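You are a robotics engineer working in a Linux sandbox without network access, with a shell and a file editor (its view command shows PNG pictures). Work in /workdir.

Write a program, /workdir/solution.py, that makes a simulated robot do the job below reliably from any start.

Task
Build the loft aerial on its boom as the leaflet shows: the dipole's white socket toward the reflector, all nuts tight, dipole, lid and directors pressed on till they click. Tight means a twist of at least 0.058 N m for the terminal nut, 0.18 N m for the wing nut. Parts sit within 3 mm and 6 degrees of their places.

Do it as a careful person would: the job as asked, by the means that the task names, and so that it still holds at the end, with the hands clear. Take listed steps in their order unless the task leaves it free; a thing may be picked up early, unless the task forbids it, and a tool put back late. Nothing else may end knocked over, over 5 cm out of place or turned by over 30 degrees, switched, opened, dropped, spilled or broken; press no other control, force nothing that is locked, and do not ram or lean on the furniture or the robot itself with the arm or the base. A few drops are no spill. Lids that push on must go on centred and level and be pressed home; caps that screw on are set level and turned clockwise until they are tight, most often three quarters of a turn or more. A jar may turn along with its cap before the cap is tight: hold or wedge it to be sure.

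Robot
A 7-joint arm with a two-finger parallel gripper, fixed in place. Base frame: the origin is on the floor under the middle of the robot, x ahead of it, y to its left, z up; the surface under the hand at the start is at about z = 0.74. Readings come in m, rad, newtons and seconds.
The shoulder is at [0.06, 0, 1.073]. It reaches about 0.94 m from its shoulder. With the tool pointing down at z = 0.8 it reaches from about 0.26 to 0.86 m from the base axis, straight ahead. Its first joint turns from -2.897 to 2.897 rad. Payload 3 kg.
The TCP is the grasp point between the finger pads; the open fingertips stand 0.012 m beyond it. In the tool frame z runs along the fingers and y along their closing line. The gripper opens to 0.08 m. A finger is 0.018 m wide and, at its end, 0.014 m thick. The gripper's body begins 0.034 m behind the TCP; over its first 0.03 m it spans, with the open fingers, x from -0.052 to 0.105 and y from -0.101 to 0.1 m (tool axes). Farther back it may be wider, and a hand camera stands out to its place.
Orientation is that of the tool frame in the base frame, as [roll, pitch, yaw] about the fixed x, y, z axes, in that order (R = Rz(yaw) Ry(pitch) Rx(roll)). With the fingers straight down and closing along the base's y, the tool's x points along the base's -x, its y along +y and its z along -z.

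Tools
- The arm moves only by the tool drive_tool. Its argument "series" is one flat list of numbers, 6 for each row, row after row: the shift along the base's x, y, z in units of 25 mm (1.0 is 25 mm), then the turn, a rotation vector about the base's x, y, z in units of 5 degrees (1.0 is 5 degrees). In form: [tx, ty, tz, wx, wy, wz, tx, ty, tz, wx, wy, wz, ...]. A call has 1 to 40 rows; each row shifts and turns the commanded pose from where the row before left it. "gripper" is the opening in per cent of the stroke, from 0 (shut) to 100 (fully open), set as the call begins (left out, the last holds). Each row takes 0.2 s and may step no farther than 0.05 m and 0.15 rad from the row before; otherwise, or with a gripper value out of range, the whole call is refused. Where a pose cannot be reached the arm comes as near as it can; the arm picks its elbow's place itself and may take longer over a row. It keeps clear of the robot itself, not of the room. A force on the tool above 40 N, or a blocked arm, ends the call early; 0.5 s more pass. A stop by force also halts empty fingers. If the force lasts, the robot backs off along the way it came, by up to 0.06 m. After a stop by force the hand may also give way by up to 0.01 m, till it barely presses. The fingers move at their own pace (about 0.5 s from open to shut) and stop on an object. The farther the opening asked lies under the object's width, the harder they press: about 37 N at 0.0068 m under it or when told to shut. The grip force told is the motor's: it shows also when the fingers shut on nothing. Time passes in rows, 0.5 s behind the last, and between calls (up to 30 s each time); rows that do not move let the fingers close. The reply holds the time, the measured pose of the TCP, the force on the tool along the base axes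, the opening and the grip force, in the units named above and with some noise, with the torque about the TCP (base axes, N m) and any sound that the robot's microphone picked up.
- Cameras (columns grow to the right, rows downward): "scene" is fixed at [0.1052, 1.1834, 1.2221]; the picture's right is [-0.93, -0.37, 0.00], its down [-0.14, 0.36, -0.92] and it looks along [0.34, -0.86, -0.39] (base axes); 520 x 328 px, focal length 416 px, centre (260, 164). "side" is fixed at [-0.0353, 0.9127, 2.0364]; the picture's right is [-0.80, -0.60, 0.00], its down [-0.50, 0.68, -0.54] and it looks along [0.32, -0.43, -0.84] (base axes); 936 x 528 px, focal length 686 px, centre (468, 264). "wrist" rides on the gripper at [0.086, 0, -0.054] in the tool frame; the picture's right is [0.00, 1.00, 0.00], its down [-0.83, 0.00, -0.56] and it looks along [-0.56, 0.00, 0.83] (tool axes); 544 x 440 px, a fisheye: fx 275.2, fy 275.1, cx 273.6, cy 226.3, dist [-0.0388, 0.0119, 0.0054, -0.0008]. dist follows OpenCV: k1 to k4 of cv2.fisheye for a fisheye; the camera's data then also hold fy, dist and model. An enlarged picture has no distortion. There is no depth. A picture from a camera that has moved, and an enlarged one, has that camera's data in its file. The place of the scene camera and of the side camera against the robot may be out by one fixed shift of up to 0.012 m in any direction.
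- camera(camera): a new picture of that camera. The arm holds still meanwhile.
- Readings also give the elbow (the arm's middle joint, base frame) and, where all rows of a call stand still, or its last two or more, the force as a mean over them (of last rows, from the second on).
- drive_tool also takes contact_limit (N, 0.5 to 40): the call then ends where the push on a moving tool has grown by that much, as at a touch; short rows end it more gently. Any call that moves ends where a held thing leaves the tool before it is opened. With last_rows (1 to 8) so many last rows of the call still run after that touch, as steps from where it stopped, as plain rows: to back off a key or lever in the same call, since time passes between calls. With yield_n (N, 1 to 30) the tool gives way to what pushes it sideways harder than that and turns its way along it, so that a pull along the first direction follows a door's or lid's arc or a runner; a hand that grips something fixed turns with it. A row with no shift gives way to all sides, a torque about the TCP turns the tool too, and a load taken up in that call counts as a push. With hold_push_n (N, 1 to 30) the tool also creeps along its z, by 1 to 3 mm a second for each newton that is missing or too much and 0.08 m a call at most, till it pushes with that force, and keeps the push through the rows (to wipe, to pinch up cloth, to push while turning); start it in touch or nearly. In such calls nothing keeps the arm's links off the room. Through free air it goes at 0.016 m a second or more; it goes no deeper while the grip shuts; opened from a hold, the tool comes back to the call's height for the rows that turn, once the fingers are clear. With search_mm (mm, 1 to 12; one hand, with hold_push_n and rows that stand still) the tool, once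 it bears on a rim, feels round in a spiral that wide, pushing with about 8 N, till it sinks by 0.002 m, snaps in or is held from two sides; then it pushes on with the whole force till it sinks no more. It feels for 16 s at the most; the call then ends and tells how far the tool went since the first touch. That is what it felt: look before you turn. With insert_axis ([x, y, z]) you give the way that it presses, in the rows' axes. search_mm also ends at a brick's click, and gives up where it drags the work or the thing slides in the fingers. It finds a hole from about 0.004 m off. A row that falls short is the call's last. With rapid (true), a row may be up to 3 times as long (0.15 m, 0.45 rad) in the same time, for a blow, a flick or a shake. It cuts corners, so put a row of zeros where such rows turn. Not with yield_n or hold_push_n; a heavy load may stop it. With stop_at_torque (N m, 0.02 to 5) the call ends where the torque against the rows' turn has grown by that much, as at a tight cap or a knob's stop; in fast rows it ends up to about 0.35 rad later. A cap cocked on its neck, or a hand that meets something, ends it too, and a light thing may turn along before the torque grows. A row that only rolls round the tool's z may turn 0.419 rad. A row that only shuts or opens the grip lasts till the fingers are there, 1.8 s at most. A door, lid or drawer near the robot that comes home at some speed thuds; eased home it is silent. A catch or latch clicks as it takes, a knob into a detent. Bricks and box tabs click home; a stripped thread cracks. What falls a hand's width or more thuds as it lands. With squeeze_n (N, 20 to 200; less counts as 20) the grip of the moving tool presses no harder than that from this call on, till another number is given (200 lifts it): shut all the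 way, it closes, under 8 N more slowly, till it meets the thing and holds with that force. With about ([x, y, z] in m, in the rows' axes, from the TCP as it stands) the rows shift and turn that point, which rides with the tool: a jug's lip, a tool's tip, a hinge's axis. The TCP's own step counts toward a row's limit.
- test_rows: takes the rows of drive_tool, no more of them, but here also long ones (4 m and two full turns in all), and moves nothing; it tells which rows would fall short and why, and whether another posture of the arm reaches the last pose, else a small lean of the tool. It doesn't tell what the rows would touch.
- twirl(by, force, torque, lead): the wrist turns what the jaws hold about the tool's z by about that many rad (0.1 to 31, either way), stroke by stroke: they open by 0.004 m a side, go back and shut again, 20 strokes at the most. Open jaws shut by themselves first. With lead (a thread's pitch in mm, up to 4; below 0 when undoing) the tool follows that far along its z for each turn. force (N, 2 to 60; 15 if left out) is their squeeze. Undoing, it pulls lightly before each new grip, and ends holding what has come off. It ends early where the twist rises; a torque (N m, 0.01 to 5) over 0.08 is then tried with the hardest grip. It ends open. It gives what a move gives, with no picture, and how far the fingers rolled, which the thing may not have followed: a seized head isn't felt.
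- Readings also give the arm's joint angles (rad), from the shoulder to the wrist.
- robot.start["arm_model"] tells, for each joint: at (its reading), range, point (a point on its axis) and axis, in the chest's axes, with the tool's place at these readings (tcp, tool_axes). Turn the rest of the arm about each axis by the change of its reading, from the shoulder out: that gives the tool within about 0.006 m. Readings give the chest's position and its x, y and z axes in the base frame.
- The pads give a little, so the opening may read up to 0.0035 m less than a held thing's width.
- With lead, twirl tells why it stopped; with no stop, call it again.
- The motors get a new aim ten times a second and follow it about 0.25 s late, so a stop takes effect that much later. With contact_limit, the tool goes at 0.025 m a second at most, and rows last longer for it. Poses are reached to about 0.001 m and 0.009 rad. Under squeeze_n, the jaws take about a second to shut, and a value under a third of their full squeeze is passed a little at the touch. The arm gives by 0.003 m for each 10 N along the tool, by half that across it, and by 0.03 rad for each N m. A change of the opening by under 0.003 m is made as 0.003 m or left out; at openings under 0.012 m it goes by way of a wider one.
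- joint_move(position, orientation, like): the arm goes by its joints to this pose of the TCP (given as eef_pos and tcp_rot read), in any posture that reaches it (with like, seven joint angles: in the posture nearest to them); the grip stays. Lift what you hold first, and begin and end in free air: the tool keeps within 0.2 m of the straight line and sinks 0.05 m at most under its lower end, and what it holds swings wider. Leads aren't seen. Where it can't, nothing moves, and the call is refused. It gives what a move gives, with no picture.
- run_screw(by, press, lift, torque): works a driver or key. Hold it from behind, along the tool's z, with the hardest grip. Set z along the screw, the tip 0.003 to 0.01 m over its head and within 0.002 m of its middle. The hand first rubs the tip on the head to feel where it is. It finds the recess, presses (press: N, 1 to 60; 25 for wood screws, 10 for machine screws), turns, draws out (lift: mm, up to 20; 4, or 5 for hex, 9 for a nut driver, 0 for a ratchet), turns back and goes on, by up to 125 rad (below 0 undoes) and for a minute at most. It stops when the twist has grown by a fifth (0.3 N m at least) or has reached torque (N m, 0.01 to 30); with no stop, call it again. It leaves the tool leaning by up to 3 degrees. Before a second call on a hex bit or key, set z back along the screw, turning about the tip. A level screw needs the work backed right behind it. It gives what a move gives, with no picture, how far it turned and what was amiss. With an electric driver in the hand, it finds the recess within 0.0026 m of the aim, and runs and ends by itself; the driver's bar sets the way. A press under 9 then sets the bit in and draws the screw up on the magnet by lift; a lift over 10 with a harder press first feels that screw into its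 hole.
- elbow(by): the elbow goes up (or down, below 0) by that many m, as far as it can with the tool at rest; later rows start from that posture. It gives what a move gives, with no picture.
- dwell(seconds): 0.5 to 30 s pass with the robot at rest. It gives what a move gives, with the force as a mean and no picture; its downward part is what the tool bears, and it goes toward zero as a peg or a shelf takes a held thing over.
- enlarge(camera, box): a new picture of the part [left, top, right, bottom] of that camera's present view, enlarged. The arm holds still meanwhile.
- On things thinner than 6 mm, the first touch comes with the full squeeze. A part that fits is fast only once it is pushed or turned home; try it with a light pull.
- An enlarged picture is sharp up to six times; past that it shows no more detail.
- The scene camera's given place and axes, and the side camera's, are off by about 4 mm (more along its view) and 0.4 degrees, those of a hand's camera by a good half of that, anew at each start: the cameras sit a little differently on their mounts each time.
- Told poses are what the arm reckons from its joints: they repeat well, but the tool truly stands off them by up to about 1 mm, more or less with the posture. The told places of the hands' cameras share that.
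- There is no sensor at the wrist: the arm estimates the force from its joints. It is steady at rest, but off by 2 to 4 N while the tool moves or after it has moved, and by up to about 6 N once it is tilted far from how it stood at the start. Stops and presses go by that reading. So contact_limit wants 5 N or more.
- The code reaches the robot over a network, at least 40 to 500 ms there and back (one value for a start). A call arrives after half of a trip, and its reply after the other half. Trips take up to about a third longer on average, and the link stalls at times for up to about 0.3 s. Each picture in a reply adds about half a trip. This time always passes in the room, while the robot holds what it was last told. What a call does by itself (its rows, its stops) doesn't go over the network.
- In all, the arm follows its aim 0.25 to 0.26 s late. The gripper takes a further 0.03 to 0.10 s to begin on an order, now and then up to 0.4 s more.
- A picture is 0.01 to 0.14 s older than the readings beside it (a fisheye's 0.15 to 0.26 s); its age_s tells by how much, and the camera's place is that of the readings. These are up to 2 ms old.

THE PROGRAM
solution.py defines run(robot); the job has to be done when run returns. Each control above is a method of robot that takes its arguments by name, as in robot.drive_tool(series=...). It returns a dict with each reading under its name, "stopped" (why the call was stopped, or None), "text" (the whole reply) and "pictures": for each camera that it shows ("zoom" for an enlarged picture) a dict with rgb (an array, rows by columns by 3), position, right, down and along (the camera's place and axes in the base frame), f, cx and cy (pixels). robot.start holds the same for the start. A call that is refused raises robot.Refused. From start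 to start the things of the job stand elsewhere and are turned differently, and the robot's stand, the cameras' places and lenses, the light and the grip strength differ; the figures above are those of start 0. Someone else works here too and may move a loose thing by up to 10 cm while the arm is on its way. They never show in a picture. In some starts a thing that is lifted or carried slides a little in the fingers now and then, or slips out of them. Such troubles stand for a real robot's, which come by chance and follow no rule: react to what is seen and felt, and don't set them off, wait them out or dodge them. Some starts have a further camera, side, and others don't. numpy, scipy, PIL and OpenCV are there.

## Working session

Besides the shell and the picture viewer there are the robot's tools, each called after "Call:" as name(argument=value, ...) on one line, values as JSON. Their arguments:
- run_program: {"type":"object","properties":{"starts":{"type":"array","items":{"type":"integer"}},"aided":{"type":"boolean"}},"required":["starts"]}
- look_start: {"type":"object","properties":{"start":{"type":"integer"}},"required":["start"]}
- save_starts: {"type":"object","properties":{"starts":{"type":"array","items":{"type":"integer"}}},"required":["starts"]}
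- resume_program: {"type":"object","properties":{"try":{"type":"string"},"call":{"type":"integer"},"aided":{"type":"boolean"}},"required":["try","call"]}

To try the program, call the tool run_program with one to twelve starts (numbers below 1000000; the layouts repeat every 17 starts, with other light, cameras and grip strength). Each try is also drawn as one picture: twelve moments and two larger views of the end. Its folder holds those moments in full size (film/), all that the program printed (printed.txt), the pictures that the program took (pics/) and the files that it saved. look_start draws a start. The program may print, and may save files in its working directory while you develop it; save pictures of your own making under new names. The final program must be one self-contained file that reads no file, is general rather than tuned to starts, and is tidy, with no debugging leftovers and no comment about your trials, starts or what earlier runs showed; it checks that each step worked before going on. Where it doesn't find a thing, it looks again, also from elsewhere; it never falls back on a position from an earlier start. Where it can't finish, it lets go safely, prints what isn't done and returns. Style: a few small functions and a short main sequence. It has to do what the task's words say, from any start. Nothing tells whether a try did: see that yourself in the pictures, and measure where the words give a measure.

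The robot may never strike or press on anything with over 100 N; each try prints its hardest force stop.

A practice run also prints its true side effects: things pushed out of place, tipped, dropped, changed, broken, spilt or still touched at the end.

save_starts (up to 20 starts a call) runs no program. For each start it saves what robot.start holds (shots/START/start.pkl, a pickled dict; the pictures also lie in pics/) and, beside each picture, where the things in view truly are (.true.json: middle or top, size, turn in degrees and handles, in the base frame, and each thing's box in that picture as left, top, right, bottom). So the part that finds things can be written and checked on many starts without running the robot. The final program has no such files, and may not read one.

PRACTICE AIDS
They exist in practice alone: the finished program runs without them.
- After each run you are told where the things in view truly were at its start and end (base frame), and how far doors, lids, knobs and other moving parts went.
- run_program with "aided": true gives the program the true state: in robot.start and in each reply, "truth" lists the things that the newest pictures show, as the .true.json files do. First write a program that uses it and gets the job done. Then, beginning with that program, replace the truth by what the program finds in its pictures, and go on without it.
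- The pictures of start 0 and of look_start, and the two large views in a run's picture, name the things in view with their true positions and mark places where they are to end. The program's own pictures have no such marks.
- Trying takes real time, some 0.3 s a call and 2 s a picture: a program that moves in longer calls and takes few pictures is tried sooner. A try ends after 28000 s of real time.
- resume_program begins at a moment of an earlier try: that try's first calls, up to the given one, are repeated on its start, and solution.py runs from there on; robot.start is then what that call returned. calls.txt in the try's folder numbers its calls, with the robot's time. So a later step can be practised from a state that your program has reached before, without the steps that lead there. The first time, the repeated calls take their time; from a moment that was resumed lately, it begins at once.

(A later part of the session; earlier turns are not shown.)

```bash
cd /workdir && sed -n 520,1000p solution.py
```

```text
# ---------------------------------------------------------------- the arm

ELBOW_RANGE, LEAST_BEND, WRIST_FROM_SHOULDER = (0.52, 2.99), 0.75, 0.225


class Trouble(Exception):
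    """Something did not go as planned."""


class NoWay(Trouble):
    """No move was found, and none was made."""


class Bump(Trouble):
    """The hand or its load has met something that was not thought to be there."""


class Kinematics:
    """Works on many postures at once; poses are in the base frame."""

    def __init__(self, start):
        model = start["arm_model"]
        chest = np.array(start["chest position"])
        self.at, self.axes = np.array(model["at"]), np.array(model["axis"])
        self.axes /= np.linalg.norm(self.axes, axis=1, keepdims=True)
        self.low, self.high = np.array(model["range"]).T
        self.low[3], self.high[3] = ELBOW_RANGE
        self.points = np.array(model["point"]) + chest
        self.tool = told_pose(start)
        self.cross = np.cross(np.eye(3), self.axes[:, None])

    def forward(self, q):
        """Tool poses, and each joint's axis and a point on it."""
        R, p, axes, points = np.tile(np.eye(3), (len(q), 1, 1)), np.zeros((len(q), 3)), [], []
        for angle, axis, point, K in zip((q - self.at).T[:, :, None, None], self.axes, self.points, self.cross):
            axes.append(R @ axis)
            points.append(R @ point + p)
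            R = R @ (np.eye(3) + np.sin(angle) * K + (1 - np.cos(angle)) * (K @ K))
            p = points[-1] - R @ point
        T = np.tile(np.eye(4), (len(q), 1, 1))
        T[:, :3, :3], T[:, :3, 3] = R, p
        return T @ self.tool, np.stack(axes, 1), np.stack(points, 1)

    def solve(self, goals, q, steps, ease=0.0):
        """Moves postures q toward the goals by least joint motion, as the arm itself does; with
        ease, also toward an upright elbow and the middle of the ranges. Tells which arrived."""
        q = np.array(q, float)
        for step in range(steps + 1):
            T, axes, points = self.forward(q)
            spin = Rotation.from_matrix(goals[:, :3, :3] @ T[:, :3, :3].transpose(0, 2, 1)).as_rotvec()
            error = np.hstack([goals[:, :3, 3] - T[:, :3, 3], 0.3 * spin])
            if step == steps:
                return q, np.linalg.norm(error, axis=1) < 1.5 * MM
            J = np.concatenate([np.cross(axes, T[:, None, :3, 3] - points), 0.3 * axes], 2)
            drift = -ease * (step < steps - 5) * self.strain_slope(q)
            wanted = error - np.einsum("nji,nj->ni", J, drift)
            move = J @ np.linalg.solve(J.transpose(0, 2, 1) @ J + 1e-4 * np.eye(6), wanted[:, :, None])
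            move = move[:, :, 0] + drift
            q += move / np.maximum(1, np.abs(move).max(1, keepdims=True) / 0.4)
            q = np.clip(q, self.low + 0.03, self.high - 0.03)

    def strain(self, q):
        """Grows toward the joints' limits, a stretched elbow and a straight wrist."""
        near_limit = np.maximum(0, 1 - np.minimum(q - self.low, self.high - q) / 0.4).sum(1)
        return 3 * near_limit + 3 * np.maximum(0, 1 - q[:, 3]) + 3 * np.maximum(0, 0.4 - q[:, 5])

    def strain_slope(self, q):
        spent = (2 * q - self.low - self.high) / (self.high - self.low)
        return 2 * spent ** 7 + q * (0, 0, 0.6, 0, 0.1, 0, 0)

    def postures(self, goals, wrist=0.0):
        """An easy posture for each goal, with the wrist rolled about so far, and whether it reaches
        it with room to draw back and to rise past the shoulder."""
        bearing = np.arctan2(goals[:, 1, 3], goals[:, 0, 3] - self.points[0, 0])
        q = np.outer(bearing, np.eye(7)[0]) + (0, 0.3, 0, 2.0, wrist, 0.9, 0)
        q[:, 6] = bearing - wrist - np.arctan2(-goals[:, 0, 1], goals[:, 1, 1])
        middle = (self.low[6] + self.high[6]) / 2
        q[:, 6] = np.clip((q[:, 6] - middle + np.pi) % (2 * np.pi) - np.pi + middle, self.low[6], self.high[6])
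        q, reached = self.solve(goals, q, 30, ease=0.3)
        wrists = self.forward(q)[2][:, 5] - self.points[0]
        reached &= np.hypot(wrists[:, 0], wrists[:, 1]) > WRIST_FROM_SHOULDER
        drawn_back, arrived = self.solve(goals @ shift(z=-0.025), q, 6)
        reached &= arrived & (drawn_back[:, 3] > LEAST_BEND)
        return q, reached & (self.solve(shift(z=0.1) @ goals, q, 10)[1] | (goals[:, 2, 3] > TABLE_Z + 0.15))

    def lifts(self, T, posture, heights):
        """The postures for a pose as it is raised to each of the heights, or as near as it gets. It
        is drawn in or out if it must be."""
        outward, least_bend = turn(Z, heading(T[:3, 3]))[:3, 0], min(LEAST_BEND, posture[3] - 0.01)
        for z in heights:
            goals = np.array([shift(*step * outward) @ raised(T, z) for step in (0, -0.02, 0.03, -0.05, 0.07, -0.1)])
            q, reached = self.solve(goals, [posture] * len(goals), 12)
            reached &= q[:, 3] > least_bend
            posture = q[reached.argmax()] if reached.any() else posture
            yield posture


def told_pose(reading):
    T = shift(*reading["eef_pos"])
    T[:3, :3] = Rotation.from_euler("xyz", reading["tcp_rot"]).as_matrix()
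    return T


def between(A, B, step=0.04, degrees=7.0):
    """Poses on the straight way from A (left out) to B."""
    distance, angle = gap(A, B)
    count = int(max(1, np.ceil(distance / step), np.ceil(angle / degrees)))
    way = np.r_[B[:3, 3] - A[:3, 3], rotvec(B @ inv(A))]
    return [shift(*(A[:3, 3] + k * way[:3])) @ nudge(np.r_[0, 0, 0, k * way[3:]]) @ shift(*-A[:3, 3]) @ A
            for k in np.arange(1, count + 1) / count]


class Arm:
    """The robot's calls in terms of poses."""

    def __init__(self, robot):
        self.robot, self.reading = robot, robot.start
        self.kinematics = Kinematics(robot.start)
        self.aim = self.tool
        self.lens = robot.start["pictures"]["wrist"]
        self.told_mount = inv(self.tool) @ camera_pose(self.lens)
        self.correction, self.table_colour, self.snaps = np.eye(4), None, 0

    tool = property(lambda self: told_pose(self.reading))
    joints = property(lambda self: np.array(self.reading["joint angles"]))
    opening = property(lambda self: self.reading["gripper_width"])
    mount = property(lambda self: self.told_mount @ self.correction)

    def call(self, name, **arguments):
        try:
            self.reading = getattr(self.robot, name)(**arguments)
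        except self.robot.Refused as refusal:
            raise Trouble(f"the robot refused a move ({refusal})") from refusal
        self.aim = self.tool
        self.snaps += bool(re.search(r"heard:.*(snap|click)", self.reading["text"]))
        return self.reading

    def drive(self, poses, rest=0, **options):
        """Runs rows through the poses, then rows that stand still. True if nothing stopped it."""
        poses = [self.aim] + list(poses)
        rows = [np.r_[(b - a)[:3, 3] / 0.025, np.degrees(rotvec(b @ inv(a))) / 5] for a, b in zip(poses, poses[1:])]
        rows += [np.zeros(6)] * rest
        for first in range(0, len(rows), 40):
            reading = self.call("drive_tool", series=np.ravel(rows[first:first + 40]).tolist(), **options)
            if reading["stopped"] or re.search("out of reach|leant on", reading["text"]):
                return False
        if gap(self.tool, poses[-1])[0] < 1.5 * MM:
            self.aim = poses[-1]
        return True

    def move(self, *goals, step=0.04, degrees=7.0, **options):
        stops = (self.aim,) + goals
        return self.drive([T for a, b in zip(stops, stops[1:]) for T in between(a, b, step, degrees)], **options)

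    def settle(self, goal, point=(0, 0, 0), within=0.35 * MM, **options):
        """Goes to a nearby pose and trims away, at a point of the tool, what the joints' coarse steps leave over."""
        free = self.move(goal, step=0.01, **options)
        for _ in range(3):
            error = apply(goal, point) - apply(self.tool, point)
            if not free or (np.linalg.norm(error[:2]) < within and abs(error[2]) < 2 * within):
                break
            free = self.move(shift(*0.7 * error) @ self.aim, **options)
        return free

    def grip(self, opening, **options):
        return self.drive([], rest=4, gripper=float(np.clip(opening / 0.08 * 100, 0, 100)), **options)

    def swing(self, goal, posture):
        """Goes by the joints, to the posture nearest to the one given."""
        self.call("joint_move", position=goal[:3, 3].tolist(), like=posture.tolist(),
                  orientation=Rotation.from_matrix(goal[:3, :3]).as_euler("xyz").tolist())

    def picture(self, box):
        time.sleep(0.3)  # The camera's pictures are late, and the arm has to be at rest in them.
        zoom = self.robot.enlarge(camera="wrist", box=[int(v) for v in box])["pictures"]["zoom"]
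        view = View(zoom, camera_pose(zoom) @ inv(self.told_mount), self.opening, self.table_colour)
        view.camera = view.told @ self.correction
        return view

    def look(self, points, margin=0.01):
        """An enlarged picture that takes in the points."""
        q = apply(inv(self.tool @ self.mount), np.atleast_2d(points))
        off_axis = np.hypot(q[:, 0], q[:, 1]) + 1e-9
        angle = np.arctan2(off_axis, q[:, 2])
        radius = self.lens["f"] * angle * np.polyval(np.r_[self.lens["dist"][::-1], 1], angle ** 2)
        pixels = q[:, :2] * (radius / off_axis)[:, None] + (self.lens["cx"], self.lens["cy"])
        low, high = pixels.min(0), pixels.max(0)
        half = np.maximum((high - low) / 2 + margin * self.lens["f"] / np.linalg.norm(q, axis=1).mean(), 40)
        size = np.array(self.lens["rgb"].shape[1::-1])
        middle = np.clip((low + high) / 2, 80, size - 80)
        return self.picture(np.r_[np.maximum(middle - half, 30), np.minimum(middle + half, size - 30)])


# ---------------------------------------------------------------- keeping clear of things

ROLLED_OVER = 1.9
SLANTS = ((0, -0.5, 1), (0.45, 0.3, 1), (-0.45, 0.3, 1))
TRAVEL_HEIGHTS = np.array((0.05, 0.08, 0.13, 0.18, 0.24, 0.31, 0.38, 0.46))


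class Part:
    """A part's pose is None while it is not known, and its grasp is None unless it is in the hand.
    It may have tumbled into any of its rests, or lean on something; a glimpse needs a closer look."""

    def __init__(self, kind):
        self.kind, self.shape, self.pose, self.grasp, self.mounted = kind, kind.shape, None, None, False
        self.failures, self.source, self.last_spot, self.vain_searches = [], None, None, 0
        self.tumbled = self.leans = self.glimpsed = False
        self.slants = itertools.cycle(SLANTS)

    middle = property(lambda self: apply(self.pose, self.kind.middle))

    def lose(self, spot):
        self.pose, self.grasp, self.mounted, self.leans, self.last_spot = None, None, False, False, spot

    def setbacks(self, tool):
        """The cost of trying again near poses of the tool that have failed: too high after two failures."""
        count = sum(distance < 0.008 and angle < 12 for distance, angle in (gap(tool, T) for T in self.failures))
        return (0.0, 2.0, np.inf)[min(count, 2)]


class Bench:
    """What is known to stand where, in the base frame. Part n is meant for step n."""

    def __init__(self, boom):
        self.boom, self.leaflet, self.parts = boom, None, [Part(kind) for kind, _ in STEPS]
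        self.in_work = None

    @property
    def table(self):
        """The boom's frame, let down onto the table."""
        return self.boom @ shift(z=-BOOM_HEIGHT)

    def seat(self, part):
        return self.boom @ STEPS[self.parts.index(part)][1]

    def loose(self):
        return [part for part in self.parts if part.pose is not None and not part.mounted]

    def missing(self):
        return [part for part in self.parts if part.pose is None]

    def fixtures(self):
        return [(BOOM, self.boom), (NEXT_TABLE, self.table)] + [(LEAFLET, self.leaflet)] * (self.leaflet is not None)

    def things(self, without=None):
        return self.fixtures() + [(part.shape, part.pose) for part in self.parts if part is not without and part.pose is not None]

    def room(self, without=None):
        return Room(self.table, self.things(without), 0.1 if self.missing() else 0.016)

    def room_ahead(self, part):
        """The room as it will be when the part's step comes."""
        earlier = self.parts[:self.parts.index(part)]
        later = [(other.shape, other.pose) for other in self.parts[len(earlier) + 1:] if other.pose is not None]
        return Room(self.table, self.fixtures() + later + [(other.shape, self.seat(other)) for other in earlier])


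class Room:
    """Tells how much room the hand, its load and the forearm have among some things."""

    def __init__(self, table, things, headroom=0.016):
        self.table, self.to_table, self.headroom = table, inv(table), headroom
        self.cloud = np.vstack([apply(pose, shape.cloud) for shape, pose in things]).astype(np.float32)
        self.tree = cKDTree(self.cloud)

    def over_table(self, shape, T):
        return apply(self.to_table @ T, shape.corners)[:, 2].min()

    def set_down(self, shape, T):
        return shift(z=-self.over_table(shape, T)) @ T

    def around(self, shape, T, most=0.02):
        to_walls = ((WALL_X, WALL_Y) - apply(self.to_table @ T, shape.corners)[:, :2]).min()
        return min(to_walls, shape.clearance((self.cloud - np.float32(T[:3, 3])) @ np.float32(T[:3, :3]), most))

    def forearm_clear(self, kinematics, postures, margin=0.016):
        """For each posture, whether the balls that stand for the arm's links keep clear."""
        tools, axes, joints = kinematics.forward(postures)
        wrist, along, across = joints[:, 5], axes[:, 4], axes[:, 5]
        spots = np.stack([tools[:, :3] @ (0, 0, -0.19, 1), tools[:, :3] @ (0, 0, -0.255, 1), wrist, wrist + 0.075 * across,
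                          wrist + 0.055 * across - 0.11 * along, wrist - 0.22 * along, joints[:, 3]], 1)
        x, y, z = apply(self.to_table, spots).transpose(2, 0, 1)
        return (np.minimum.reduce([WALL_X - x, WALL_Y - y, z, self.tree.query(spots)[0]]) > 0.064 + margin).all(1)

    def passable(self, bodies, poses, margin):
        """Whether the bodies, each a shape with its pose in the tool, keep a margin at all the tool's poses."""
        return all(self.around(shape, T @ held, margin) >= margin for T in poses for shape, held in bodies)


def route(arm, room, goal, posture, bodies):
    """The poses along the lowest clear way from above the hand to above a goal, and their postures."""
    kinematics, heights = arm.kinematics, room.table[2, 3] + TRAVEL_HEIGHTS
    for margin in (0.016, 0.009, 0.002):
        for first, last in zip(kinematics.lifts(arm.aim, arm.joints, heights), kinematics.lifts(goal, posture, heights)):
            postures = np.linspace(first, last, 2 + int(np.abs((last - first) * (3, 3, 2, 2, 1, 1, 1)).max() / 0.1))
            middle = list(kinematics.forward(postures)[0])
            lowest = min(room.over_table(shape, T @ held) for T in middle for shape, held in bodies)
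            slants = [T for low, high in ((arm.aim, middle[0]), (goal, middle[-1]))
                      if np.linalg.norm((high - low)[:2, 3]) > 0.01 for T in between(low, high, 0.012)]
            if (lowest > room.headroom and room.forearm_clear(kinematics, postures, margin).all()
                    and room.passable(bodies, middle, margin) and room.passable(bodies, slants, 0.002)):
                return middle, postures
    raise NoWay("there is no clear way for the hand")


def by_rows(arm, poses, postures, goal):
    """Follows a route in rows, and at its end brings the elbow to where it was planned."""
    if not arm.move(*thinned([arm.aim] + poses + [goal])[1:-1]):
        return False
    with contextlib.suppress(Trouble):
        for posture in np.linspace(arm.joints, postures[-1], 1 + int(np.abs(arm.joints - postures[-1]).max() / 0.3 + 0.2))[1:]:
            arm.swing(poses[-1], posture)
    return not arm.reading["stopped"]


def by_joints(arm, poses, postures, _):
    """Follows a route posture by posture."""
    arm.move(poses[0])
    for T, posture in list(zip(poses, postures))[:0:-3][::-1]:
        if not arm.reading["stopped"]:
            arm.swing(T, posture)
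    return not arm.reading["stopped"]


def travel(arm, room, goal, posture, load=()):
    """Takes the hand to a pose in free air; by the joints if the wrist has to roll over or the rows fall short."""
    bodies, gently = [(hand_shape(round(arm.opening / MM)), np.eye(4)), *load], {"contact_limit": 15} if load else {}
    for follow in (by_rows, by_joints)[int(max(abs(posture[4]), abs(arm.joints[4])) > ROLLED_OVER):]:
        if follow(arm, *route(arm, room, goal, posture, bodies), goal) and arm.move(goal, **gently):
            return
        if arm.reading["stopped"]:
            break
    reason = (arm.reading["stopped"] or "out of reach").split(";")[0]
    raise (Bump if "force" in reason else Trouble)(f"a move fell short ({reason})")


def thinned(poses):
    """Leaves out the poses that lie close to the one before."""
    kept = poses[:2]
    for T, following in zip(poses[2:-2], poses[3:-1]):
        distance, angle = gap(kept[-1], following)
        if distance > 0.045 or angle > 8:
            kept.append(T)
    return kept + poses[-2:]


def viewpoint(arm, room, target, distance, side, blockers):
    """A reachable, clear pose from which the camera sees the target, as nearly from that side as
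    may be, with its posture."""
    lens = arm.mount @ turn(X, 10) @ shift(z=distance)
    poses = np.array([T @ shift(*-lens[:3, 3]) for yaw in range(0, 360, 20) for lean in (-55, -45, -34, -24, -10, 10)
                      for T in [pointing_down(target, yaw, lean)]])
    postures, reached = arm.kinematics.postures(poses)
    eyes = (poses @ arm.mount)[:, :3, 3]
    off_side = np.arccos(np.clip((eyes - target) @ side / distance / np.linalg.norm(side), -1, 1))
    cost = 3 * off_side + 0.3 * np.abs(postures - arm.joints).sum(1) + arm.kinematics.strain(postures)
    for shape, T in blockers:
        if np.linalg.norm(apply(T, shape.corners) - target, axis=1).min() < 0.3:
            cost += [3 * shape.hides(apply(inv(T), [target]), apply(inv(T), eye), 0.012)[0] for eye in eyes]
    reached &= room.forearm_clear(arm.kinematics, postures)
    for i in np.flatnonzero(reached)[np.argsort(cost[reached])]:
        if room.passable([(hand_shape(80), np.eye(4))], [poses[i], shift(z=0.05) @ poses[i]], 0.02):
            return poses[i], postures[i]
    raise NoWay("the camera cannot get a sight of the place")


# ---------------------------------------------------------------- finding things

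def spot_boom(view, height):
    """The best place in a wide view for a bright bar of the boom's length: (score, pose)."""
    grey = np.log(view.smooth.min(2) + 10)
    cells = np.arange(-0.6, 0.6, 0.003)
    along = np.r_[[-0.5] * 10, [1.0] * 171, [-0.5] * 10].astype(np.float32) / 171
    best = (0.0, None)
    for yaw in np.arange(0, 180, 1.0):
        frame = shift(*view.camera[:2, 3], height) @ turn(Z, yaw)
        level = view.top_view(grey, frame, cells)
        sides = np.maximum(np.roll(level, 6, 0), np.roll(level, -6, 0))
        ridge = np.clip((level - sides) / 0.5, 0, 1) * (np.minimum(np.roll(level, 8, 0), np.roll(level, -8, 0)) > 0)
        score = cv2.sepFilter2D(ridge, -1, along, np.ones(3, np.float32) / 3, borderType=cv2.BORDER_CONSTANT)
        row, column = np.unravel_index(score.argmax(), score.shape)
        if score[row, column] > best[0]:
            best = score[row, column], frame @ shift(cells[column], cells[row])
    return best


def find_boom(arm):
    """Looks over the table from high up, first where the fixed camera is aimed. The stud's end of
    the boom is the one on the robot's left."""
    scene = camera_pose(arm.robot.start["pictures"]["scene"])
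    aimed_at = scene[:3, 3] + scene[:3, 2] * (TABLE_Z - scene[2, 3]) / scene[2, 2]
    for offset in (15, 40, -5, 65, 25, 5):
        bearing = heading(aimed_at) + offset
        goal = pointing_down(apply(turn(Z, bearing), (0.6, 0, 1.22)), bearing, -15)
        arm.swing(goal, arm.kinematics.postures(goal[None])[0][0])
        view = arm.picture((70, 30, 474, 300))
        score, middle = spot_boom(view, TABLE_Z + BOOM_HEIGHT)
        if score > 0.85:
            boom = middle @ turn(Z, 180 * (np.cross(middle[:3, 3], middle[:3, 0])[2] > 0)) @ shift(-0.198)
            values, _ = fit(lambda at: [(view, BOOM, on_table(boom, at), view.fingers())], (0.01, 0.01, 1e-5, 0.02), (8, 4, 2, 1))
            return on_table(boom, values)
    raise Trouble("the boom was not found")


def on_table(T, values):
    """The pose shifted along the base's axes and turned about the upright through it."""
    return shift(*(T[:3, 3] + values[:3])) @ turn(Z, np.degrees(values[3])) @ shift(*-T[:3, 3]) @ T


def calibrate(arm, bench):
    """Finds the boom's pose and the camera's true place on the hand, from pictures of the fingers
    and of the boom with the hand rolled three ways."""
    views = []
    for x, rolls in ((0.05, (1.2, -0.9, -3.0)), (0.35, (-3.0, -0.9, 1.2))):
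        spot = apply(bench.boom, (x, -0.02, 0.22))
        posture = arm.kinematics.postures(pointing_down(spot, heading(spot))[None])[0][0]
        for posture[6] in rolls:
            arm.swing(arm.kinematics.forward(posture[None])[0][0], posture)
            views.append(arm.look(apply(bench.boom, [(x - 0.11, 0, 0), (x + 0.11, 0, 0)]), 0.02))
    fingers = [arm.look(apply(arm.tool, (0, 0.047 * s, 0)), 0.02) for s in SIDES]

    def scene(values):
        for view in views + fingers:
            view.camera = view.told @ nudge(values[4:])
        boom = on_table(bench.boom, values)
        return ([(view, BOOM, boom, view.fingers()) for view in views]
                + [(view, FINGER, T, []) for view in fingers for _, T in view.fingers()])

    spread = (0.01, 0.01, 0.00015, 0.02) + (0.004,) * 3 + (0.005,) * 3
    values, _ = fit(lambda values: scene(values)[:len(views)], spread, (5, 3, 1.5, 0.7))
    values, share = fit(scene, spread, (1.5, 0.7, 0.3, 0.15, 0.1), values)
    bench.boom, arm.correction = on_table(bench.boom, values), nudge(values[4:])
    arm.table_colour = np.median([view.middle_colour for view in views], axis=0)
    return share


class Sighting:
    """A place where a kind of part explains a picture's colours: over an area (m2) in all, and so
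    well (up to 1) for the share of it that is in sight. Its edges are the share that was found, and
    its weight is what all that speaks for it."""

    def __init__(self, kind, pose, area, quality, in_sight):
        self.kind, self.pose, self.area, self.quality, self.in_sight = kind, pose, area, quality, in_sight
        self.edges = self.weight = 0.0

    sure = property(lambda self: self.in_sight > 0.5 and self.edges > 0.5 and self.quality + self.edges > 1.15)


def stencil(kind, T, eye, frame, cells):
    """The part as the eye sees it against the frame's plane, in three layers: the faces of its own
    colour, its tubes, and a rim round it where its colour should not be. A standing screen mirrors the table."""
    labels, eye, T = np.zeros((len(cells),) * 2, np.uint8), apply(inv(frame), eye), inv(frame) @ T
    looks = {**LOOKS_LIKE, "mirror": "mirror" if upright(T) else "light"}
    solids = [(apply(T, solid), looks.get(c, c)) for solid, c in zip(kind.shape.solids, kind.shape.colours)]
    for points, colour in sorted(solids, key=lambda solid: solid[0][:, 2].max() - (solid[1] == "mirror")):
        cast = eye[:2] + (points[:, :2] - eye[:2]) * eye[2] / np.maximum(eye[2] - points[:, 2:], 0.01)
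        fill(labels, (cast - cells[0]) / (cells[1] - cells[0]), {kind.colour: 1, "tube": 2}.get(colour, 3))
    rim = cv2.dilate(labels, np.ones((7, 7))).astype(bool) & (labels == 0)
    return np.dstack([labels == 1, labels == 2, rim]).astype(np.float32)


def search(view, open_sight, table, kind, rest, spot, reach):
    """The best sighting, within a reach of a spot, of a kind of part in one of its rests, and the best
    one with it facing the other way."""
    cell = np.clip(kind.radius / 45, 0.5 * MM, 5 * MM)
    own, grey = view.colour(kind.colour), view.colour("light")
    evidence = np.dstack([2 * own - 1, 1.3 * grey - 0.3, -own, np.ones_like(own)]) * open_sight[..., None]
    frame = shift(*spot[:2], table[2, 3] + 0.01)
    slant = np.linalg.norm((view.eye - spot)[:2]) / (view.eye - spot)[2]
    size = int((kind.radius + slant * (kind.shape.high - kind.shape.low)[2]) / cell) + 4
    slack = int(reach / cell) + 1
    laid = view.top_view(evidence, frame, cell * np.arange(-size - slack, size + slack + 1))
    colours, sight = np.ascontiguousarray(laid[..., :3]), laid[..., 3]

    def attempt(yaw):
        T = shift(*spot[:2], table[2, 3]) @ turn(Z, yaw) @ rest
        layers = stencil(kind, T, view.eye, frame, cell * np.arange(-size, size + 1))
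        scores = cv2.matchTemplate(colours, layers, cv2.TM_CCORR)
        row, column = np.unravel_index(scores.argmax(), scores.shape)
```

```bash
cd /workdir && sed -n 1000,1480p solution.py
```

```text
        row, column = np.unravel_index(scores.argmax(), scores.shape)
        body = layers[..., 0] + 0.6 * layers[..., 1]
        seen = (body * sight[row:row + len(body), column:column + len(body)]).sum()
        return Sighting(kind, shift(cell * (column - slack), cell * (row - slack)) @ T, scores.max() * cell ** 2,
                        scores.max() / (seen + 1), seen / (body.sum() + 1))

    def polished(yaws):
        return max((attempt(yaw + step) for yaw in yaws[:3] for step in (0, -5, -2.5, 2.5, 5)), key=lambda found: found.area)

    span = 360 // (len(kind.twins) if abs(rest[2, 2]) > 0.99 else 1)
    ranked = sorted(range(0, span, 10), key=lambda yaw: -attempt(yaw).area)
    opposite = [yaw for yaw in ranked if span == 360 and abs(wrap(yaw - ranked[0])) > 90]
    return [polished(yaws) for yaws in ([yaw for yaw in ranked if yaw not in opposite], opposite) if yaws]


def about_middle(kind, T, values):
    """The pose shifted and turned about the part's middle, along and about the base's axes."""
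    middle = apply(T, kind.middle)
    return shift(*middle) @ nudge(values) @ shift(*-middle) @ T


def upright(T):
    return bool(T[2, 2] > 0.94)


def refine(view, kind, T, blockers, reach=3.0, rise=0.05):
    """Fits a part that rests on the table to the view's edges, within a reach along the table and a
    rise across it (mm)."""
    def pose(values):
        return about_middle(kind, T, np.r_[values[:3], 0, 0, values[3]])

    values, share = fit(lambda at: [(view, kind.shape, pose(at), view.hand() + blockers)],
                        (reach * MM, reach * MM, rise * MM, 0.1), np.geomspace(reach / 2, 0.35, 4))
    return pose(values * (1, 1, 0, 1)), share


def identify(view, bench, others, kinds, tumbled, spot, reach):
    """The likeliest sighting near a spot of one of the kinds, in a usual rest unless it has tumbled."""
    open_sight = view.uncovered(others + view.hand())
    sightings = [sighting for kind in kinds for rest in kind.rests[:None if kind in tumbled else kind.usual]
                 for sighting in search(view, open_sight, bench.table, kind, rest, spot, reach + 0.4 * kind.radius)]
    most = max(sighting.area * (sighting.in_sight > 0.5) for sighting in sightings)
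    likely = [sighting for sighting in sightings if sighting.area > 0.7 * most and sighting.quality > 0.25]
    for sighting in likely:
        sighting.pose, sighting.edges = refine(view, sighting.kind, sighting.pose, others, max(3.0, 40 * sighting.kind.radius))
        seen_edges = len(outline(view, sighting.kind.shape, sighting.pose, others))
        sighting.weight = sighting.area * (sighting.edges - 0.5) * seen_edges
    return max(sightings, key=lambda sighting: (sighting.sure, sighting.weight))


def spot_leaflet(view, bench):
    """The leaflet's pose as a wide view shows it, or None."""
    spot, open_sight = apply(bench.table, (0.2, 0.29, 0)), view.uncovered(bench.things() + view.hand())
    for reach in (0.14, 0.06, 0.03, 0.02):
        found = search(view, open_sight, bench.table, SHEET, SHEET.rests[0], spot, reach)[0]
        spot = apply(found.pose, SHEET.middle) * (1, 1, 0) + spot * Z
    pose, share = refine(view, SHEET, found.pose, bench.things(), 10.0)
    return pose if found.quality > 0.6 and found.in_sight > 0.6 and share > 0.6 else None


def on_bench(bench, kind, points):
    """Whether the middle of such a part may be at the points. The large ones may reach over to
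    the next table, which holds other things."""
    x, y, _ = apply(inv(bench.table), points).T
    return (x > (-0.5 if kind.radius > 0.1 else -0.35)) & (x < WALL_X - 0.01) & (y > TABLE_FRONT) & (y < WALL_Y - 0.01)


def patches(view, bench, kind):
    """The middles of the unexplained patches of a kind's colour, the largest first."""
    cell, frame = 0.002, bench.table @ shift(0.2, 0.0, 0.01)
    cells = np.arange(-0.7, 0.7, cell)
    laid = view.top_view(view.colour(kind.colour) * view.uncovered(bench.things() + view.hand()), frame, cells)
    _, _, stats, middles = cv2.connectedComponentsWithStats(np.uint8(cv2.GaussianBlur(laid, (0, 0), 1.0) > 0.5))
    areas = stats[1:, cv2.CC_STAT_AREA] * cell ** 2
    spots = apply(frame, np.c_[middles[1:] * cell + cells[0], np.zeros(len(areas))])
    likely = (areas > 0.0035 * kind.radius) & on_bench(bench, kind, spots)
    return spots[likely][np.argsort(-areas[likely])]


def in_view(view, kind, pose, blockers):
    """The share of a part that a view should show."""
    points = apply(pose, kind.shape.cloud)
    shown = view.shows(view.project(points))
    for shape, T in view.hand() + blockers:
        shown[shown] = ~shape.hides(apply(inv(T), points[shown]), apply(inv(T), view.eye))
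    return shown.mean()


def notice(view, bench):
    """Forgets the loose parts that the view shows to be gone, and finds in it those that are missing."""
    for part in bench.loose():
        others = bench.things(part)
        if in_view(view, part.kind, part.pose, others) > 0.7:
            pose, share = refine(view, part.kind, part.pose, others)
            part.pose = pose
            if share <= 0.5:
                part.lose(part.middle)
    for kinds in LOOK_ALIKES:
        tried = []
        while len(tried) < 10 and (missing := {part.kind: part for part in bench.missing() if part.kind in kinds}):
            spots = [spot for spot in patches(view, bench, kinds[-1]) if all(np.linalg.norm(spot - t) > 0.01 for t in tried)]
            if not spots:
                break
            tried.append(spots[0])
            tumbled = {part.kind for part in bench.missing() if part.tumbled}
            found = identify(view, bench, bench.things(), kinds, tumbled, spots[0], 0.008)
            if found.sure and found.kind in missing and on_bench(bench, found.kind, apply(found.pose, found.kind.middle)):
                part = missing[found.kind]
                part.pose, part.glimpsed = found.pose, found.in_sight < 0.8


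# ---------------------------------------------------------------- finding a part that lies on or against other things

def colour_volume(views, kind, others, corner, cell, size):
    """For each cell of a block of space, how far the views agree (-1 to 1) that it holds something
    of a kind's colour, or a tube."""
    grid = corner + cell * np.moveaxis(np.indices(size), 0, -1).reshape(size[0], -1, 3)
    total = 0.0
    for view in views:
        evidence = np.dstack([2 * view.colour(name) - 0.8 for name in (kind.colour, "light")])
        evidence *= view.uncovered(others + view.hand())[..., None]
        total += cv2.remap(evidence, view.project(grid).astype(np.float32), None, cv2.INTER_LINEAR) - 0.2
    volume = gaussian_filter(total.reshape(*size, 2) / len(views), (0.7, 0.7, 0.7, 0))
    return volume - 0.8 * gaussian_filter(np.maximum(volume, 0), (3, 3, 3, 0))


def coloured_points(kind, rng):
    """Points about a part's middle on its solids of its own colour (layer 0) and on its tubes (layer 1)."""
    found = []
    for solid, colour in zip(kind.shape.solids, kind.shape.colours):
        look = {**LOOKS_LIKE, "mirror": "light"}.get(colour, colour)
        if look in (kind.colour, "tube"):
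            points = rng.choice(face_points(ConvexHull(solid), 0.7 * MM), int(np.ptp(solid, axis=0).max() / MM * 10))
            found.append(np.c_[points - kind.middle, np.full(len(points), look == "tube")])
    chosen = rng.permutation(np.vstack(found))[:160]
    return np.float32(chosen[:, :3]), np.int32(chosen[:, 3])


def guess_poses(views, kind, others, spot, reach=0.2, cell=0.003):
    """Poses, unlike each other, in which a part would fill the cells of its colour round a spot."""
    corner, size = np.r_[spot[:2] - reach, TABLE_Z - cell], (int(2 * reach / cell),) * 2 + (int(0.18 / cell),)
    volume, rng = colour_volume(views, kind, others, corner, cell, size), np.random.default_rng(0)
    points, layers = coloured_points(kind, rng)

    def score(turns, middles):
        cells = (points @ np.float32(turns.as_matrix()).transpose(0, 2, 1) + np.float32(middles - corner)[:, None]) / cell
        i, j, k = np.moveaxis(np.clip(np.int32(cells + 0.5), 0, np.int32(size) - 1), -1, 0)
        return np.where(k > 0, volume[i, j, k, layers], -1).mean(1)

    filled = corner + cell * np.argwhere(volume[..., 0] >= volume[..., 0].max() - 0.5 * abs(volume[..., 0].max()))
    turns = Rotation.random(60000, random_state=0)
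    middles = rng.choice(filled, len(turns)) - turns.apply(rng.choice(points[layers == 0], len(turns)))
    best = np.argsort(-score(turns, middles))[:600]
    for spread in np.geomspace(2, 0.15, 24):
        copies, steps = np.repeat(best, 20), spread * rng.normal(size=(20 * len(best), 6))
        steps[::20] = 0
        turns = turns[copies] * Rotation.from_rotvec(steps[:, 3:] * np.minimum(0.6, 0.02 / np.ptp(points, axis=0)[[1, 0, 1]]))
        middles = middles[copies] + 0.006 * steps[:, :3]
        scores = score(turns, middles)
        best = scores.reshape(-1, 20).argmax(1) + 20 * np.arange(len(best))
    poses = []
    for i in best[np.argsort(-scores[best])]:
        T = nudge(np.r_[middles[i], turns[i].as_rotvec()]) @ shift(*-kind.middle)
        gaps = (gap(T, other @ twin) for other in poses for twin in kind.twins)
        if len(poses) < 32 and all(distance > 0.008 or angle > 15 for distance, angle in gaps):
            poses.append(T)
    return poses


def find_in_space(views, bench, part, spot):
    """Gives the part the pose near a spot that best fits its edges to several views, whichever way
    up and on whatever it lies, if there is a good one."""
    kind, others, room, most = part.kind, bench.things(part), bench.room(part), 0.0
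    for guess in guess_poses(views, kind, others + [(FLOOR, bench.table)], spot):
        values, share = fit(lambda at: [(view, kind.shape, about_middle(kind, guess, at), view.hand() + others) for view in views],
                            (6 * MM,) * 3 + (0.4,) * 3, (4, 3, 2, 1.2, 0.7, 0.35))
        pose = about_middle(kind, guess, values)
        over_table, from_things = room.over_table(kind.shape, pose), room.around(kind.shape, pose)
        off_rest = min(np.abs(np.abs(pose[2, :3]) - np.abs(rest[2, :3])).max() for rest in kind.rests)
        leans = bool(over_table > 2.5 * MM or off_rest > 0.07)
        seen_edges = sum(len(outline(view, kind.shape, pose, view.hand() + others)) for view in views)
        weight = (share - 0.7) * seen_edges - 15 * (leans and from_things > 5 * MM)
        if (weight > most and abs(min(over_table, from_things)) < 5 * MM and on_bench(bench, kind, apply(pose, kind.middle))
                and np.mean([in_view(view, kind, pose, others) for view in views]) > 0.3):
            part.pose, part.leans, most = pose, leans, weight


# ---------------------------------------------------------------- choosing grasps and places

STANDOFF, TIP_GAP, EDGE_ROOM, MARGINS = 0.035, 1.2 * MM, 0.17, (7 * MM, 2.5 * MM)
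FREE_X, FREE_Y = (-0.285, 0.76), (-0.195, 0.26)
ELBOW_ROOM = Shape([("air", post(0, 0, (0, 1), 140))], 2.0)
CARRY_LEANS, TURN_LEANS = (0, -18, 16, -30, 32, -40, -50), (-52, -48, -25, 0, 30, 34)
# From how far off (degrees) a part falls into its upright rest or into another one, where that is unusual.
LANDING_TILTS = {(BOARD, True): (4, 8, 12, 55, 68), (WING_NUT, True): (4, 8, 12, 24, 35.5), (DIPOLE, False): (1, 3)}


class Station:
    """A pose of the tool at the work with the arm's posture, and the ways from there into free air
    for the hand with its load and for the empty hand."""

    def __init__(self, tool, posture, laden, empty):
        self.tool, self.posture, self.laden, self.empty = tool, posture, laden, empty

    def follow(self, values):
        """Shifts and turns the station along with its part."""
        change = on_table(self.tool, values) @ inv(self.tool)
        self.tool, self.laden, self.empty = change @ self.tool, change @ self.laden, change @ self.empty


class Grasp:
    """The tool's pose in a part's frame, and the opening to come and go with. A grasp for turning
    the part has a landing: the part's pose as it is set down, and as it then settles."""

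    def __init__(self, hold, tool, cost, margin, landing=None):
        self.hold, self.tool, self.cost, self.margin, self.landing = hold, tool, cost, margin, landing
        self.opening = min(0.08, hold.width + 0.004 + 1.2 * margin)
        self.hand = hand_shape(round(self.opening / MM))

    def fits(self, part, closing_hand):
        points = apply(inv(self.tool), part.shape.cloud)
        return self.hand.clearance(points, 2 * MM) > MM and closing_hand.clearance(points, MM) > 0


def rough_holds(room, part):
    """Holds made up for a part as it lies: level ones across its top, at places along its length
    and in directions taken from the boom's."""
    cloud, count = apply(part.pose, np.vstack([part.shape.cloud, part.shape.corners])), int(part.shape.high[1] / 0.02)
    for y in 0.0185 * np.arange(-count, count + 1):
        spans = []
        for angle in heading(room.table[:3, 0]) + np.arange(0, 180, 15):
            frame = shift(*apply(part.pose, part.kind.middle + y * Y)) @ turn(Z, angle)
            slab = apply(inv(frame), cloud)
            slab = slab[np.abs(slab[:, 1]) < 0.0095]
            slab = slab[slab[:, 2] > slab[:, 2].max(initial=-1) - 0.02] / MM
            if len(slab) and np.ptp(slab[:, 0]) < 72:
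                spans.append((np.ptp(slab[:, 0]), inv(part.pose) @ frame @ shift(*(slab.min(0) + slab.max(0)) / 2 * MM)))
        for width, T in spans:
            twist = 5 + np.degrees(np.arctan2(width - min(span[0] for span in spans), 18))
            yield Hold(T[:3, 3] / MM, T[:3, 0], width, slack=10, twist=twist)


def grasps_at(room, part, pose, holds, leans, margin):
    """The ways of putting the hand to those of the holds that are level, clear of the table and of
    the part itself. Where the hand leans most, it may also stop short of a rough hold."""
    grasps = []
    for hold, side, lean in itertools.product(holds, SIDES, leans):
        across, hand = side * pose[:3, :3] @ hold.axis, hand_shape(round(hold.width / MM) + 2)
        for short in (0, 4 * MM, 7 * MM)[:3 if hold.rough and lean < -35 else 1] * bool(abs(across[2]) < 0.15):
            tool = pointing_down(apply(pose, hold.point) + short * np.cross(across, Z), heading(across) - 90, lean)
            rise = max(0.0, TIP_GAP - room.over_table(hand, tool))
            off_middle = np.linalg.norm((hold.point - part.kind.middle)[:2])
            cost = abs(lean) / 40 + hold.twist / 10 + off_middle / 0.04 + rise / 0.01 + short / 0.002
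            grasp = Grasp(hold, inv(pose) @ shift(z=rise) @ tool, cost, margin)
            if rise <= hold.slack and grasp.fits(part, hand):
                grasps.append(grasp)
    return grasps


def way_out(room, tool, hand, margin, sideways=False, load=None, beside=None):
    """The shortest clear way between a pose at the work and one with open air above, or None. A
    part, given as its shape with its pose, may go along as a load or stay beside the hand."""
    checks = [(room, [(hand, np.eye(4))], margin)]
    if beside:
        checks.append((Room(room.table, [beside]), [(hand, np.eye(4))], 0.0))
    if not all(among.passable(bodies, [tool], least) for among, bodies, least in checks):
        return None
    if load:
        checks.append((room, [(load[0], inv(tool) @ load[1])], np.clip(room.around(*load) - MM, -2 * MM, 0.5 * MM)))
    bearings = np.r_[heading(tool[:3, 1]) + (90, 270), heading(room.table[:3, 0]) + np.arange(0, 360, 45)]
    steps = [np.zeros(3), -0.025 * tool[:3, 2]][::1 if load else -1]
    steps += [length * turn(Z, angle)[:3, 0] for length in (0.03, 0.06, 0.1, 0.15) * sideways for angle in bearings]
    lift = 3 * MM * Z * bool(load)
    for step in steps:
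        way = [shift(*offset) @ tool for offset in (lift, step + lift, step + (STANDOFF - step[2]) * Z)]
        poses = between(way[0], way[1], 0.005) + between(way[1], way[2], 0.005) + between(way[2], shift(z=0.13) @ way[2], 0.012)
        if all(among.passable(bodies, poses[::-1], least) for among, bodies, least in checks):
            return way
    return None


def reachable(kinematics, room, tools, costs=0.0, wrists=(0.0,)):
    """Index and posture for those of the tool's poses that the arm can take, the easiest first."""
    for wrist in wrists if len(tools) else ():
        postures, reached = kinematics.postures(np.array(tools), wrist)
        reached &= room.forearm_clear(kinematics, postures)
        totals = np.where(reached, kinematics.strain(postures) + costs, np.inf)
        yield from ((i, postures[i]) for i in np.argsort(totals) if totals[i] < np.inf)


def pickups(kinematics, room, part, pose, grasps, sideways=True):
    """Those of the grasps that can be made and left with the part, best first, each with its station.
    For rough holds, the last resort, the wrist may be rolled over."""
    tools = [pose @ grasp.tool for grasp in grasps]
    costs = [grasp.cost + part.setbacks(tool) for grasp, tool in zip(grasps, tools)]
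    wrists = (0.0, -2.3, 2.3) if any(grasp.hold.rough for grasp in grasps) else (0.0,)
    for i, posture in reachable(kinematics, room, tools, costs, wrists):
        grasp, tool = grasps[i], tools[i]
        empty = way_out(room, tool, grasp.hand, grasp.margin, sideways, beside=(part.shape, pose))
        if laden := empty and way_out(room, tool, grasp.hand, grasp.margin, sideways, load=(part.shape, pose)):
            yield grasp, Station(tool, posture, laden, empty)


def plan_mount(kinematics, bench, room, part, pose, margin):
    """A firm grasp for an upright part with its station at the table, and its pose on the seat with
    the arm's posture there; or None."""
    firm = [hold for hold in part.kind.holds if hold.firm and upright(pose)]
    for grasp, source in pickups(kinematics, room, part, pose, grasps_at(room, part, pose, firm, [0], margin)):
        seats = bench.seat(part) @ part.kind.twins
        for i, posture in sorted(reachable(kinematics, room, seats @ grasp.tool), key=lambda found: abs(found[1][6] + 1.3)):
            if way_out(room, seats[i] @ grasp.tool, hand_shape(round(grasp.hold.width / MM) + 3), 0.3 * MM):
                return grasp, source, seats[i], posture
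    return None


def turns_to(room, part, pose, rest, margin):
    """Grasps by which a part can be turned so nearly into another of its rests that it falls into it."""
    found, up = [], pose[:3, :3] @ rest[2, :3]
    tilts = np.array(LANDING_TILTS.get((part.kind, upright(rest)), (4, 8, 12)))
    for grasp in grasps_at(room, part, pose, part.kind.holds, TURN_LEANS + (-12,) * (part.kind is DIPOLE), margin):
        axis = (pose @ grasp.tool)[:3, 1]
        angle = np.degrees(np.arctan2(np.cross(up, Z) @ axis, up[2]))
        for tilt in np.sign(angle) * tilts if abs(axis @ up) < 0.3 else ():
            tipped = room.set_down(part.shape, about_middle(part.kind, pose, np.r_[0, 0, 0, axis * np.radians(angle - tilt)]))
            pivot = min(apply(tipped, part.shape.corners), key=lambda corner: corner[2])
            settled = room.set_down(part.shape, shift(*pivot) @ turn(axis, tilt) @ shift(*-pivot) @ tipped)
            tool = tipped @ grasp.tool
            fingertips = apply(room.to_table @ tool, box((-0.009, 0.009), (0,), (0.012,)))[:, 2].min()
            rise = max(0.0, TIP_GAP - fingertips)
            cost = grasp.cost + abs(tilt) / 8 + tool[2, 2]
            new = Grasp(grasp.hold, inv(tipped) @ shift(z=rise) @ tool, cost, margin, (tipped, settled))
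            lowest = min(room.over_table(new.hand, T @ new.tool) for T in (pose, tipped))
            falls_free = new.hand.clearance(apply(inv(tipped @ new.tool) @ settled, part.shape.cloud), MM) > 0.5 * MM
            if tool[2, 2] < -0.5 and rise <= new.hold.slack and lowest > 0.8 * TIP_GAP and new.fits(part, new.hand) and falls_free:
                found.append(new)
                break
    return found


def laid_down(room, part, grasp):
    """The pose in which a part is put down: as it lay or, if it leaned on something, as low as the hand can lay it."""
    axis, poses = (part.pose @ grasp.tool)[:3, 1], []
    for angle in np.radians(range(-60, 61, 5)) if part.leans else [0]:
        T = room.set_down(part.shape, about_middle(part.kind, part.pose, np.r_[0, 0, 0, axis * angle]))
        if angle == 0 or (T @ grasp.tool)[2, 2] < -0.7:
            poses.append(shift(z=max(0.0, 0.8 * TIP_GAP - room.over_table(grasp.hand, T @ grasp.tool))) @ T)
    return min(poses, key=lambda T: apply(T, part.kind.middle)[2])


def places(rooms, part, pose, near, slop):
    """Moves of a pose to free places on the table, by a shift and a turn about the upright, each
    with its cost. Roomy places away from tall things and the table's edge, and near to a point, come
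    first. The part may land off its place by a slop."""
    cell, table, middle = 0.005, rooms[0].table, apply(pose, part.kind.middle)
    local = apply(inv(table), np.vstack([room.cloud for room in rooms]))
    xs, ys = (np.arange(low, high, cell) for low, high in (FREE_X, FREE_Y))

    def distances(points):
        free = np.uint8(np.histogram2d(*points[:, :2].T, bins=(xs, ys))[0] == 0)
        grid = cell * cv2.distanceTransform(free, cv2.DIST_L2, 3).T
        return lambda spots: cv2.remap(grid, np.float32((spots[..., :2] - (xs[0], ys[0])) / cell), None, cv2.INTER_NEAREST)

    from_things, from_tall_things = distances(local), distances(local[(local[:, 2] > 0.045) & (local[:, 2] < 0.15)])
    spots = np.stack(np.meshgrid(xs[::4], ys[::4], [0.0]), -1).reshape(-1, 3)
    points = apply(table, spots)
    spot_costs = (np.maximum(0, 0.12 - from_tall_things(spots[None])[0]) / 0.025 + np.linalg.norm(points - near, axis=1) / 0.25
                  + np.maximum(0, np.abs(np.linalg.norm(points[:, :2], axis=1) - 0.56) - 0.15) / 0.04
                  + np.maximum(0, TABLE_FRONT + EDGE_ROOM - spots[:, 1]) / 0.022)
    footprint = (apply(pose, part.shape.cloud[::len(part.shape.cloud) // 60 + 1]) - middle) @ table[:3, :3]
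    found = []
    for yaw in range(-180, 180, 20):
        gaps = from_things(spots[:, None] + apply(turn(Z, yaw), footprint)).min(1) - slop
        costs = spot_costs + np.maximum(0, 0.05 - gaps) / 0.015 + abs(yaw) / 240
        found += [(cost, yaw, *point[:2]) for cost, point in zip(costs[gaps > 0.015], points[gaps > 0.015])]
    for cost, yaw, x, y in sorted(found):
        yield cost, shift(x, y) @ turn(Z, yaw) @ shift(*-middle[:2])


def plan_place(kinematics, rooms, part, grasp, near, leads_on):
    """A station for setting the held part down so that the work leads on from there, and the
    part's pose there; or None."""
    tipped, settled = grasp.landing or [laid_down(rooms[0], part, grasp)] * 2
    moves, tried = places(rooms, part, settled, near, part.kind.radius * np.sin(np.radians(grasp.hold.twist))), []
    while len(tried) < 30 and (batch := list(itertools.islice(moves, 300))):
        tools = [move @ tipped @ grasp.tool for _, move in batch]
        for i, posture in reachable(kinematics, rooms[0], tools, [cost for cost, _ in batch]):
            pose = batch[i][1] @ settled
            if any(distance < 0.045 and angle < 30 for distance, angle in (gap(pose, T) for T in tried)):
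                continue
            held = part.shape, batch[i][1] @ tipped
            if laden := way_out(rooms[0], tools[i], grasp.hand, grasp.margin + 3 * MM, load=held):
                empty = way_out(rooms[0], tools[i], grasp.hand, grasp.margin, beside=held)
                if empty and leads_on(pose):
                    return Station(tools[i], posture, laden, empty), pose
                tried.append(pose)
    return None


def off_the_edge(kinematics, room, station, bodies):
    """A pose close over a station's way out, as much farther from the table's edge as is wise and clear."""
    start = station.laden[-1]
    lack = TABLE_FRONT + EDGE_ROOM - apply(room.to_table, start[:3, 3])[1]
    for length, rise in itertools.product(np.arange(lack, 0.015, -0.02), (0.0, 0.02)):
        end = shift(*length * room.table[:3, 1] + rise * Z) @ start
        postures, reached = kinematics.solve(np.array([end, shift(z=0.1) @ end]), [station.posture] * 2, 12)
        way = between(start, end, 0.008) + between(end, shift(z=0.13) @ end, 0.012)
        if reached.all() and room.forearm_clear(kinematics, postures).all() and room.passable(bodies, way, MARGINS[0]):
            return end
    return start


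def plan_shift(kinematics, rooms, part, grasps, leads_on):
    """One of the grasps with its stations for taking the part to a place from which the work leads
    on, and the part's pose there; or None."""
    for grasp, source in itertools.islice(pickups(kinematics, rooms[0], part, part.pose, grasps), 4):
        if found := plan_place(kinematics, rooms, part, grasp, source.laden[-1][:3, 3], leads_on):
            return grasp, source, *found
    return None


def on_wing_tips(table, T):
    """The pose that a lying wing nut takes when its wings are pressed down."""
    rest = WING_NUT.rests[-1]
    return shift(*apply(T, WING_NUT.middle)[:2], table[2, 3]) @ turn(Z, heading(T[:3, 2]) - heading(rest[:3, 2])) @ rest


def plan_levelling(kinematics, room, part):
    """A station with the fingertips just over the wings of a wing nut that has rolled on to one wing; or None."""
    if part.kind is WING_NUT and abs(part.pose[2, 0]) > 0.15:
        spot = np.r_[apply(part.pose, (0, 0, 0.0235))[:2], room.table[2, 3] + 0.018]
        tools = [pointing_down(spot, heading(part.pose[:3, 2]) + yaw) for yaw in (0, 180)]
        for i, posture in reachable(kinematics, room, tools, [part.setbacks(tool) for tool in tools]):
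            if way := way_out(room, shift(z=0.01) @ tools[i], hand_shape(17), MARGINS[1], sideways=True):
                if room.passable([(hand_shape(17), np.eye(4))], [tools[i]], MARGINS[1]):
                    return Station(tools[i], posture, way, way)
    return None


def plan_preparation(kinematics, bench, part, away_from=None):
    """The next move toward the part's standing upright where it can be taken for mounting."""
    room, ahead, pose, roomy = bench.room(part), bench.room_ahead(part), part.pose, MARGINS[0] + 2 * MM
    rooms = [room, ahead] + ([Room(room.table, [(ELBOW_ROOM, shift(*away_from.middle))])] if away_from else [])

    def better_rests(T):
        return [rest for rest in part.kind.rests[:1 if part.kind is WING_NUT else None] if rest[2, 2] > T[2, 2] + 0.02]

    def leads_on(T):
        if part.leans:
            return True
        if upright(T):
            return plan_mount(kinematics, bench, ahead, part, T, roomy)
        T = on_wing_tips(bench.table, T) if part.kind is WING_NUT else T
        return any(any(pickups(kinematics, ahead, part, T, turns_to(ahead, part, T, rest, roomy), False))
                   for rest in better_rests(T))

    def options():
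        for rest, margin in itertools.product([] if part.leans else better_rests(pose), MARGINS):
            yield turns_to(room, part, pose, rest, margin)
        for margin in MARGINS:
            yield grasps_at(room, part, pose, part.kind.holds, CARRY_LEANS, margin)
        for margin in (*MARGINS, MM):
            yield grasps_at(room, part, pose, rough_holds(room, part), CARRY_LEANS, margin)

    return next(filter(None, (plan_shift(kinematics, rooms, part, grasps, leads_on) for grasps in options())), None)


def plan_progress(kinematics, bench, part):
    """The part with the plan of its preparation or, if it is hemmed in, a neighbour with a plan for moving it away."""
    gaps = {other: cKDTree(apply(other.pose, other.shape.cloud)).query(part.middle)[0] for other in bench.loose()}
    for other in sorted(gaps, key=lambda other: (other is not part, gaps[other])):
        if gaps[other] < ELBOW_ROOM.high[0] and (plan := plan_preparation(kinematics, bench, other, None if other is part else part)):
            return other, plan
    return part, None


def stays_in_reach(kinematics, bench, part):
    """Whether the part lies on the table and can still be lifted straight up when its step comes:
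    by an upright hand, if it has to be turned anyway."""
    ahead, leans = bench.room_ahead(part), CARRY_LEANS if upright(part.pose) else [0]
    grasps = [] if part.leans else grasps_at(ahead, part, part.pose, part.kind.holds, leans, MARGINS[0])
    return any(pickups(kinematics, ahead, part, part.pose, grasps, False))
```

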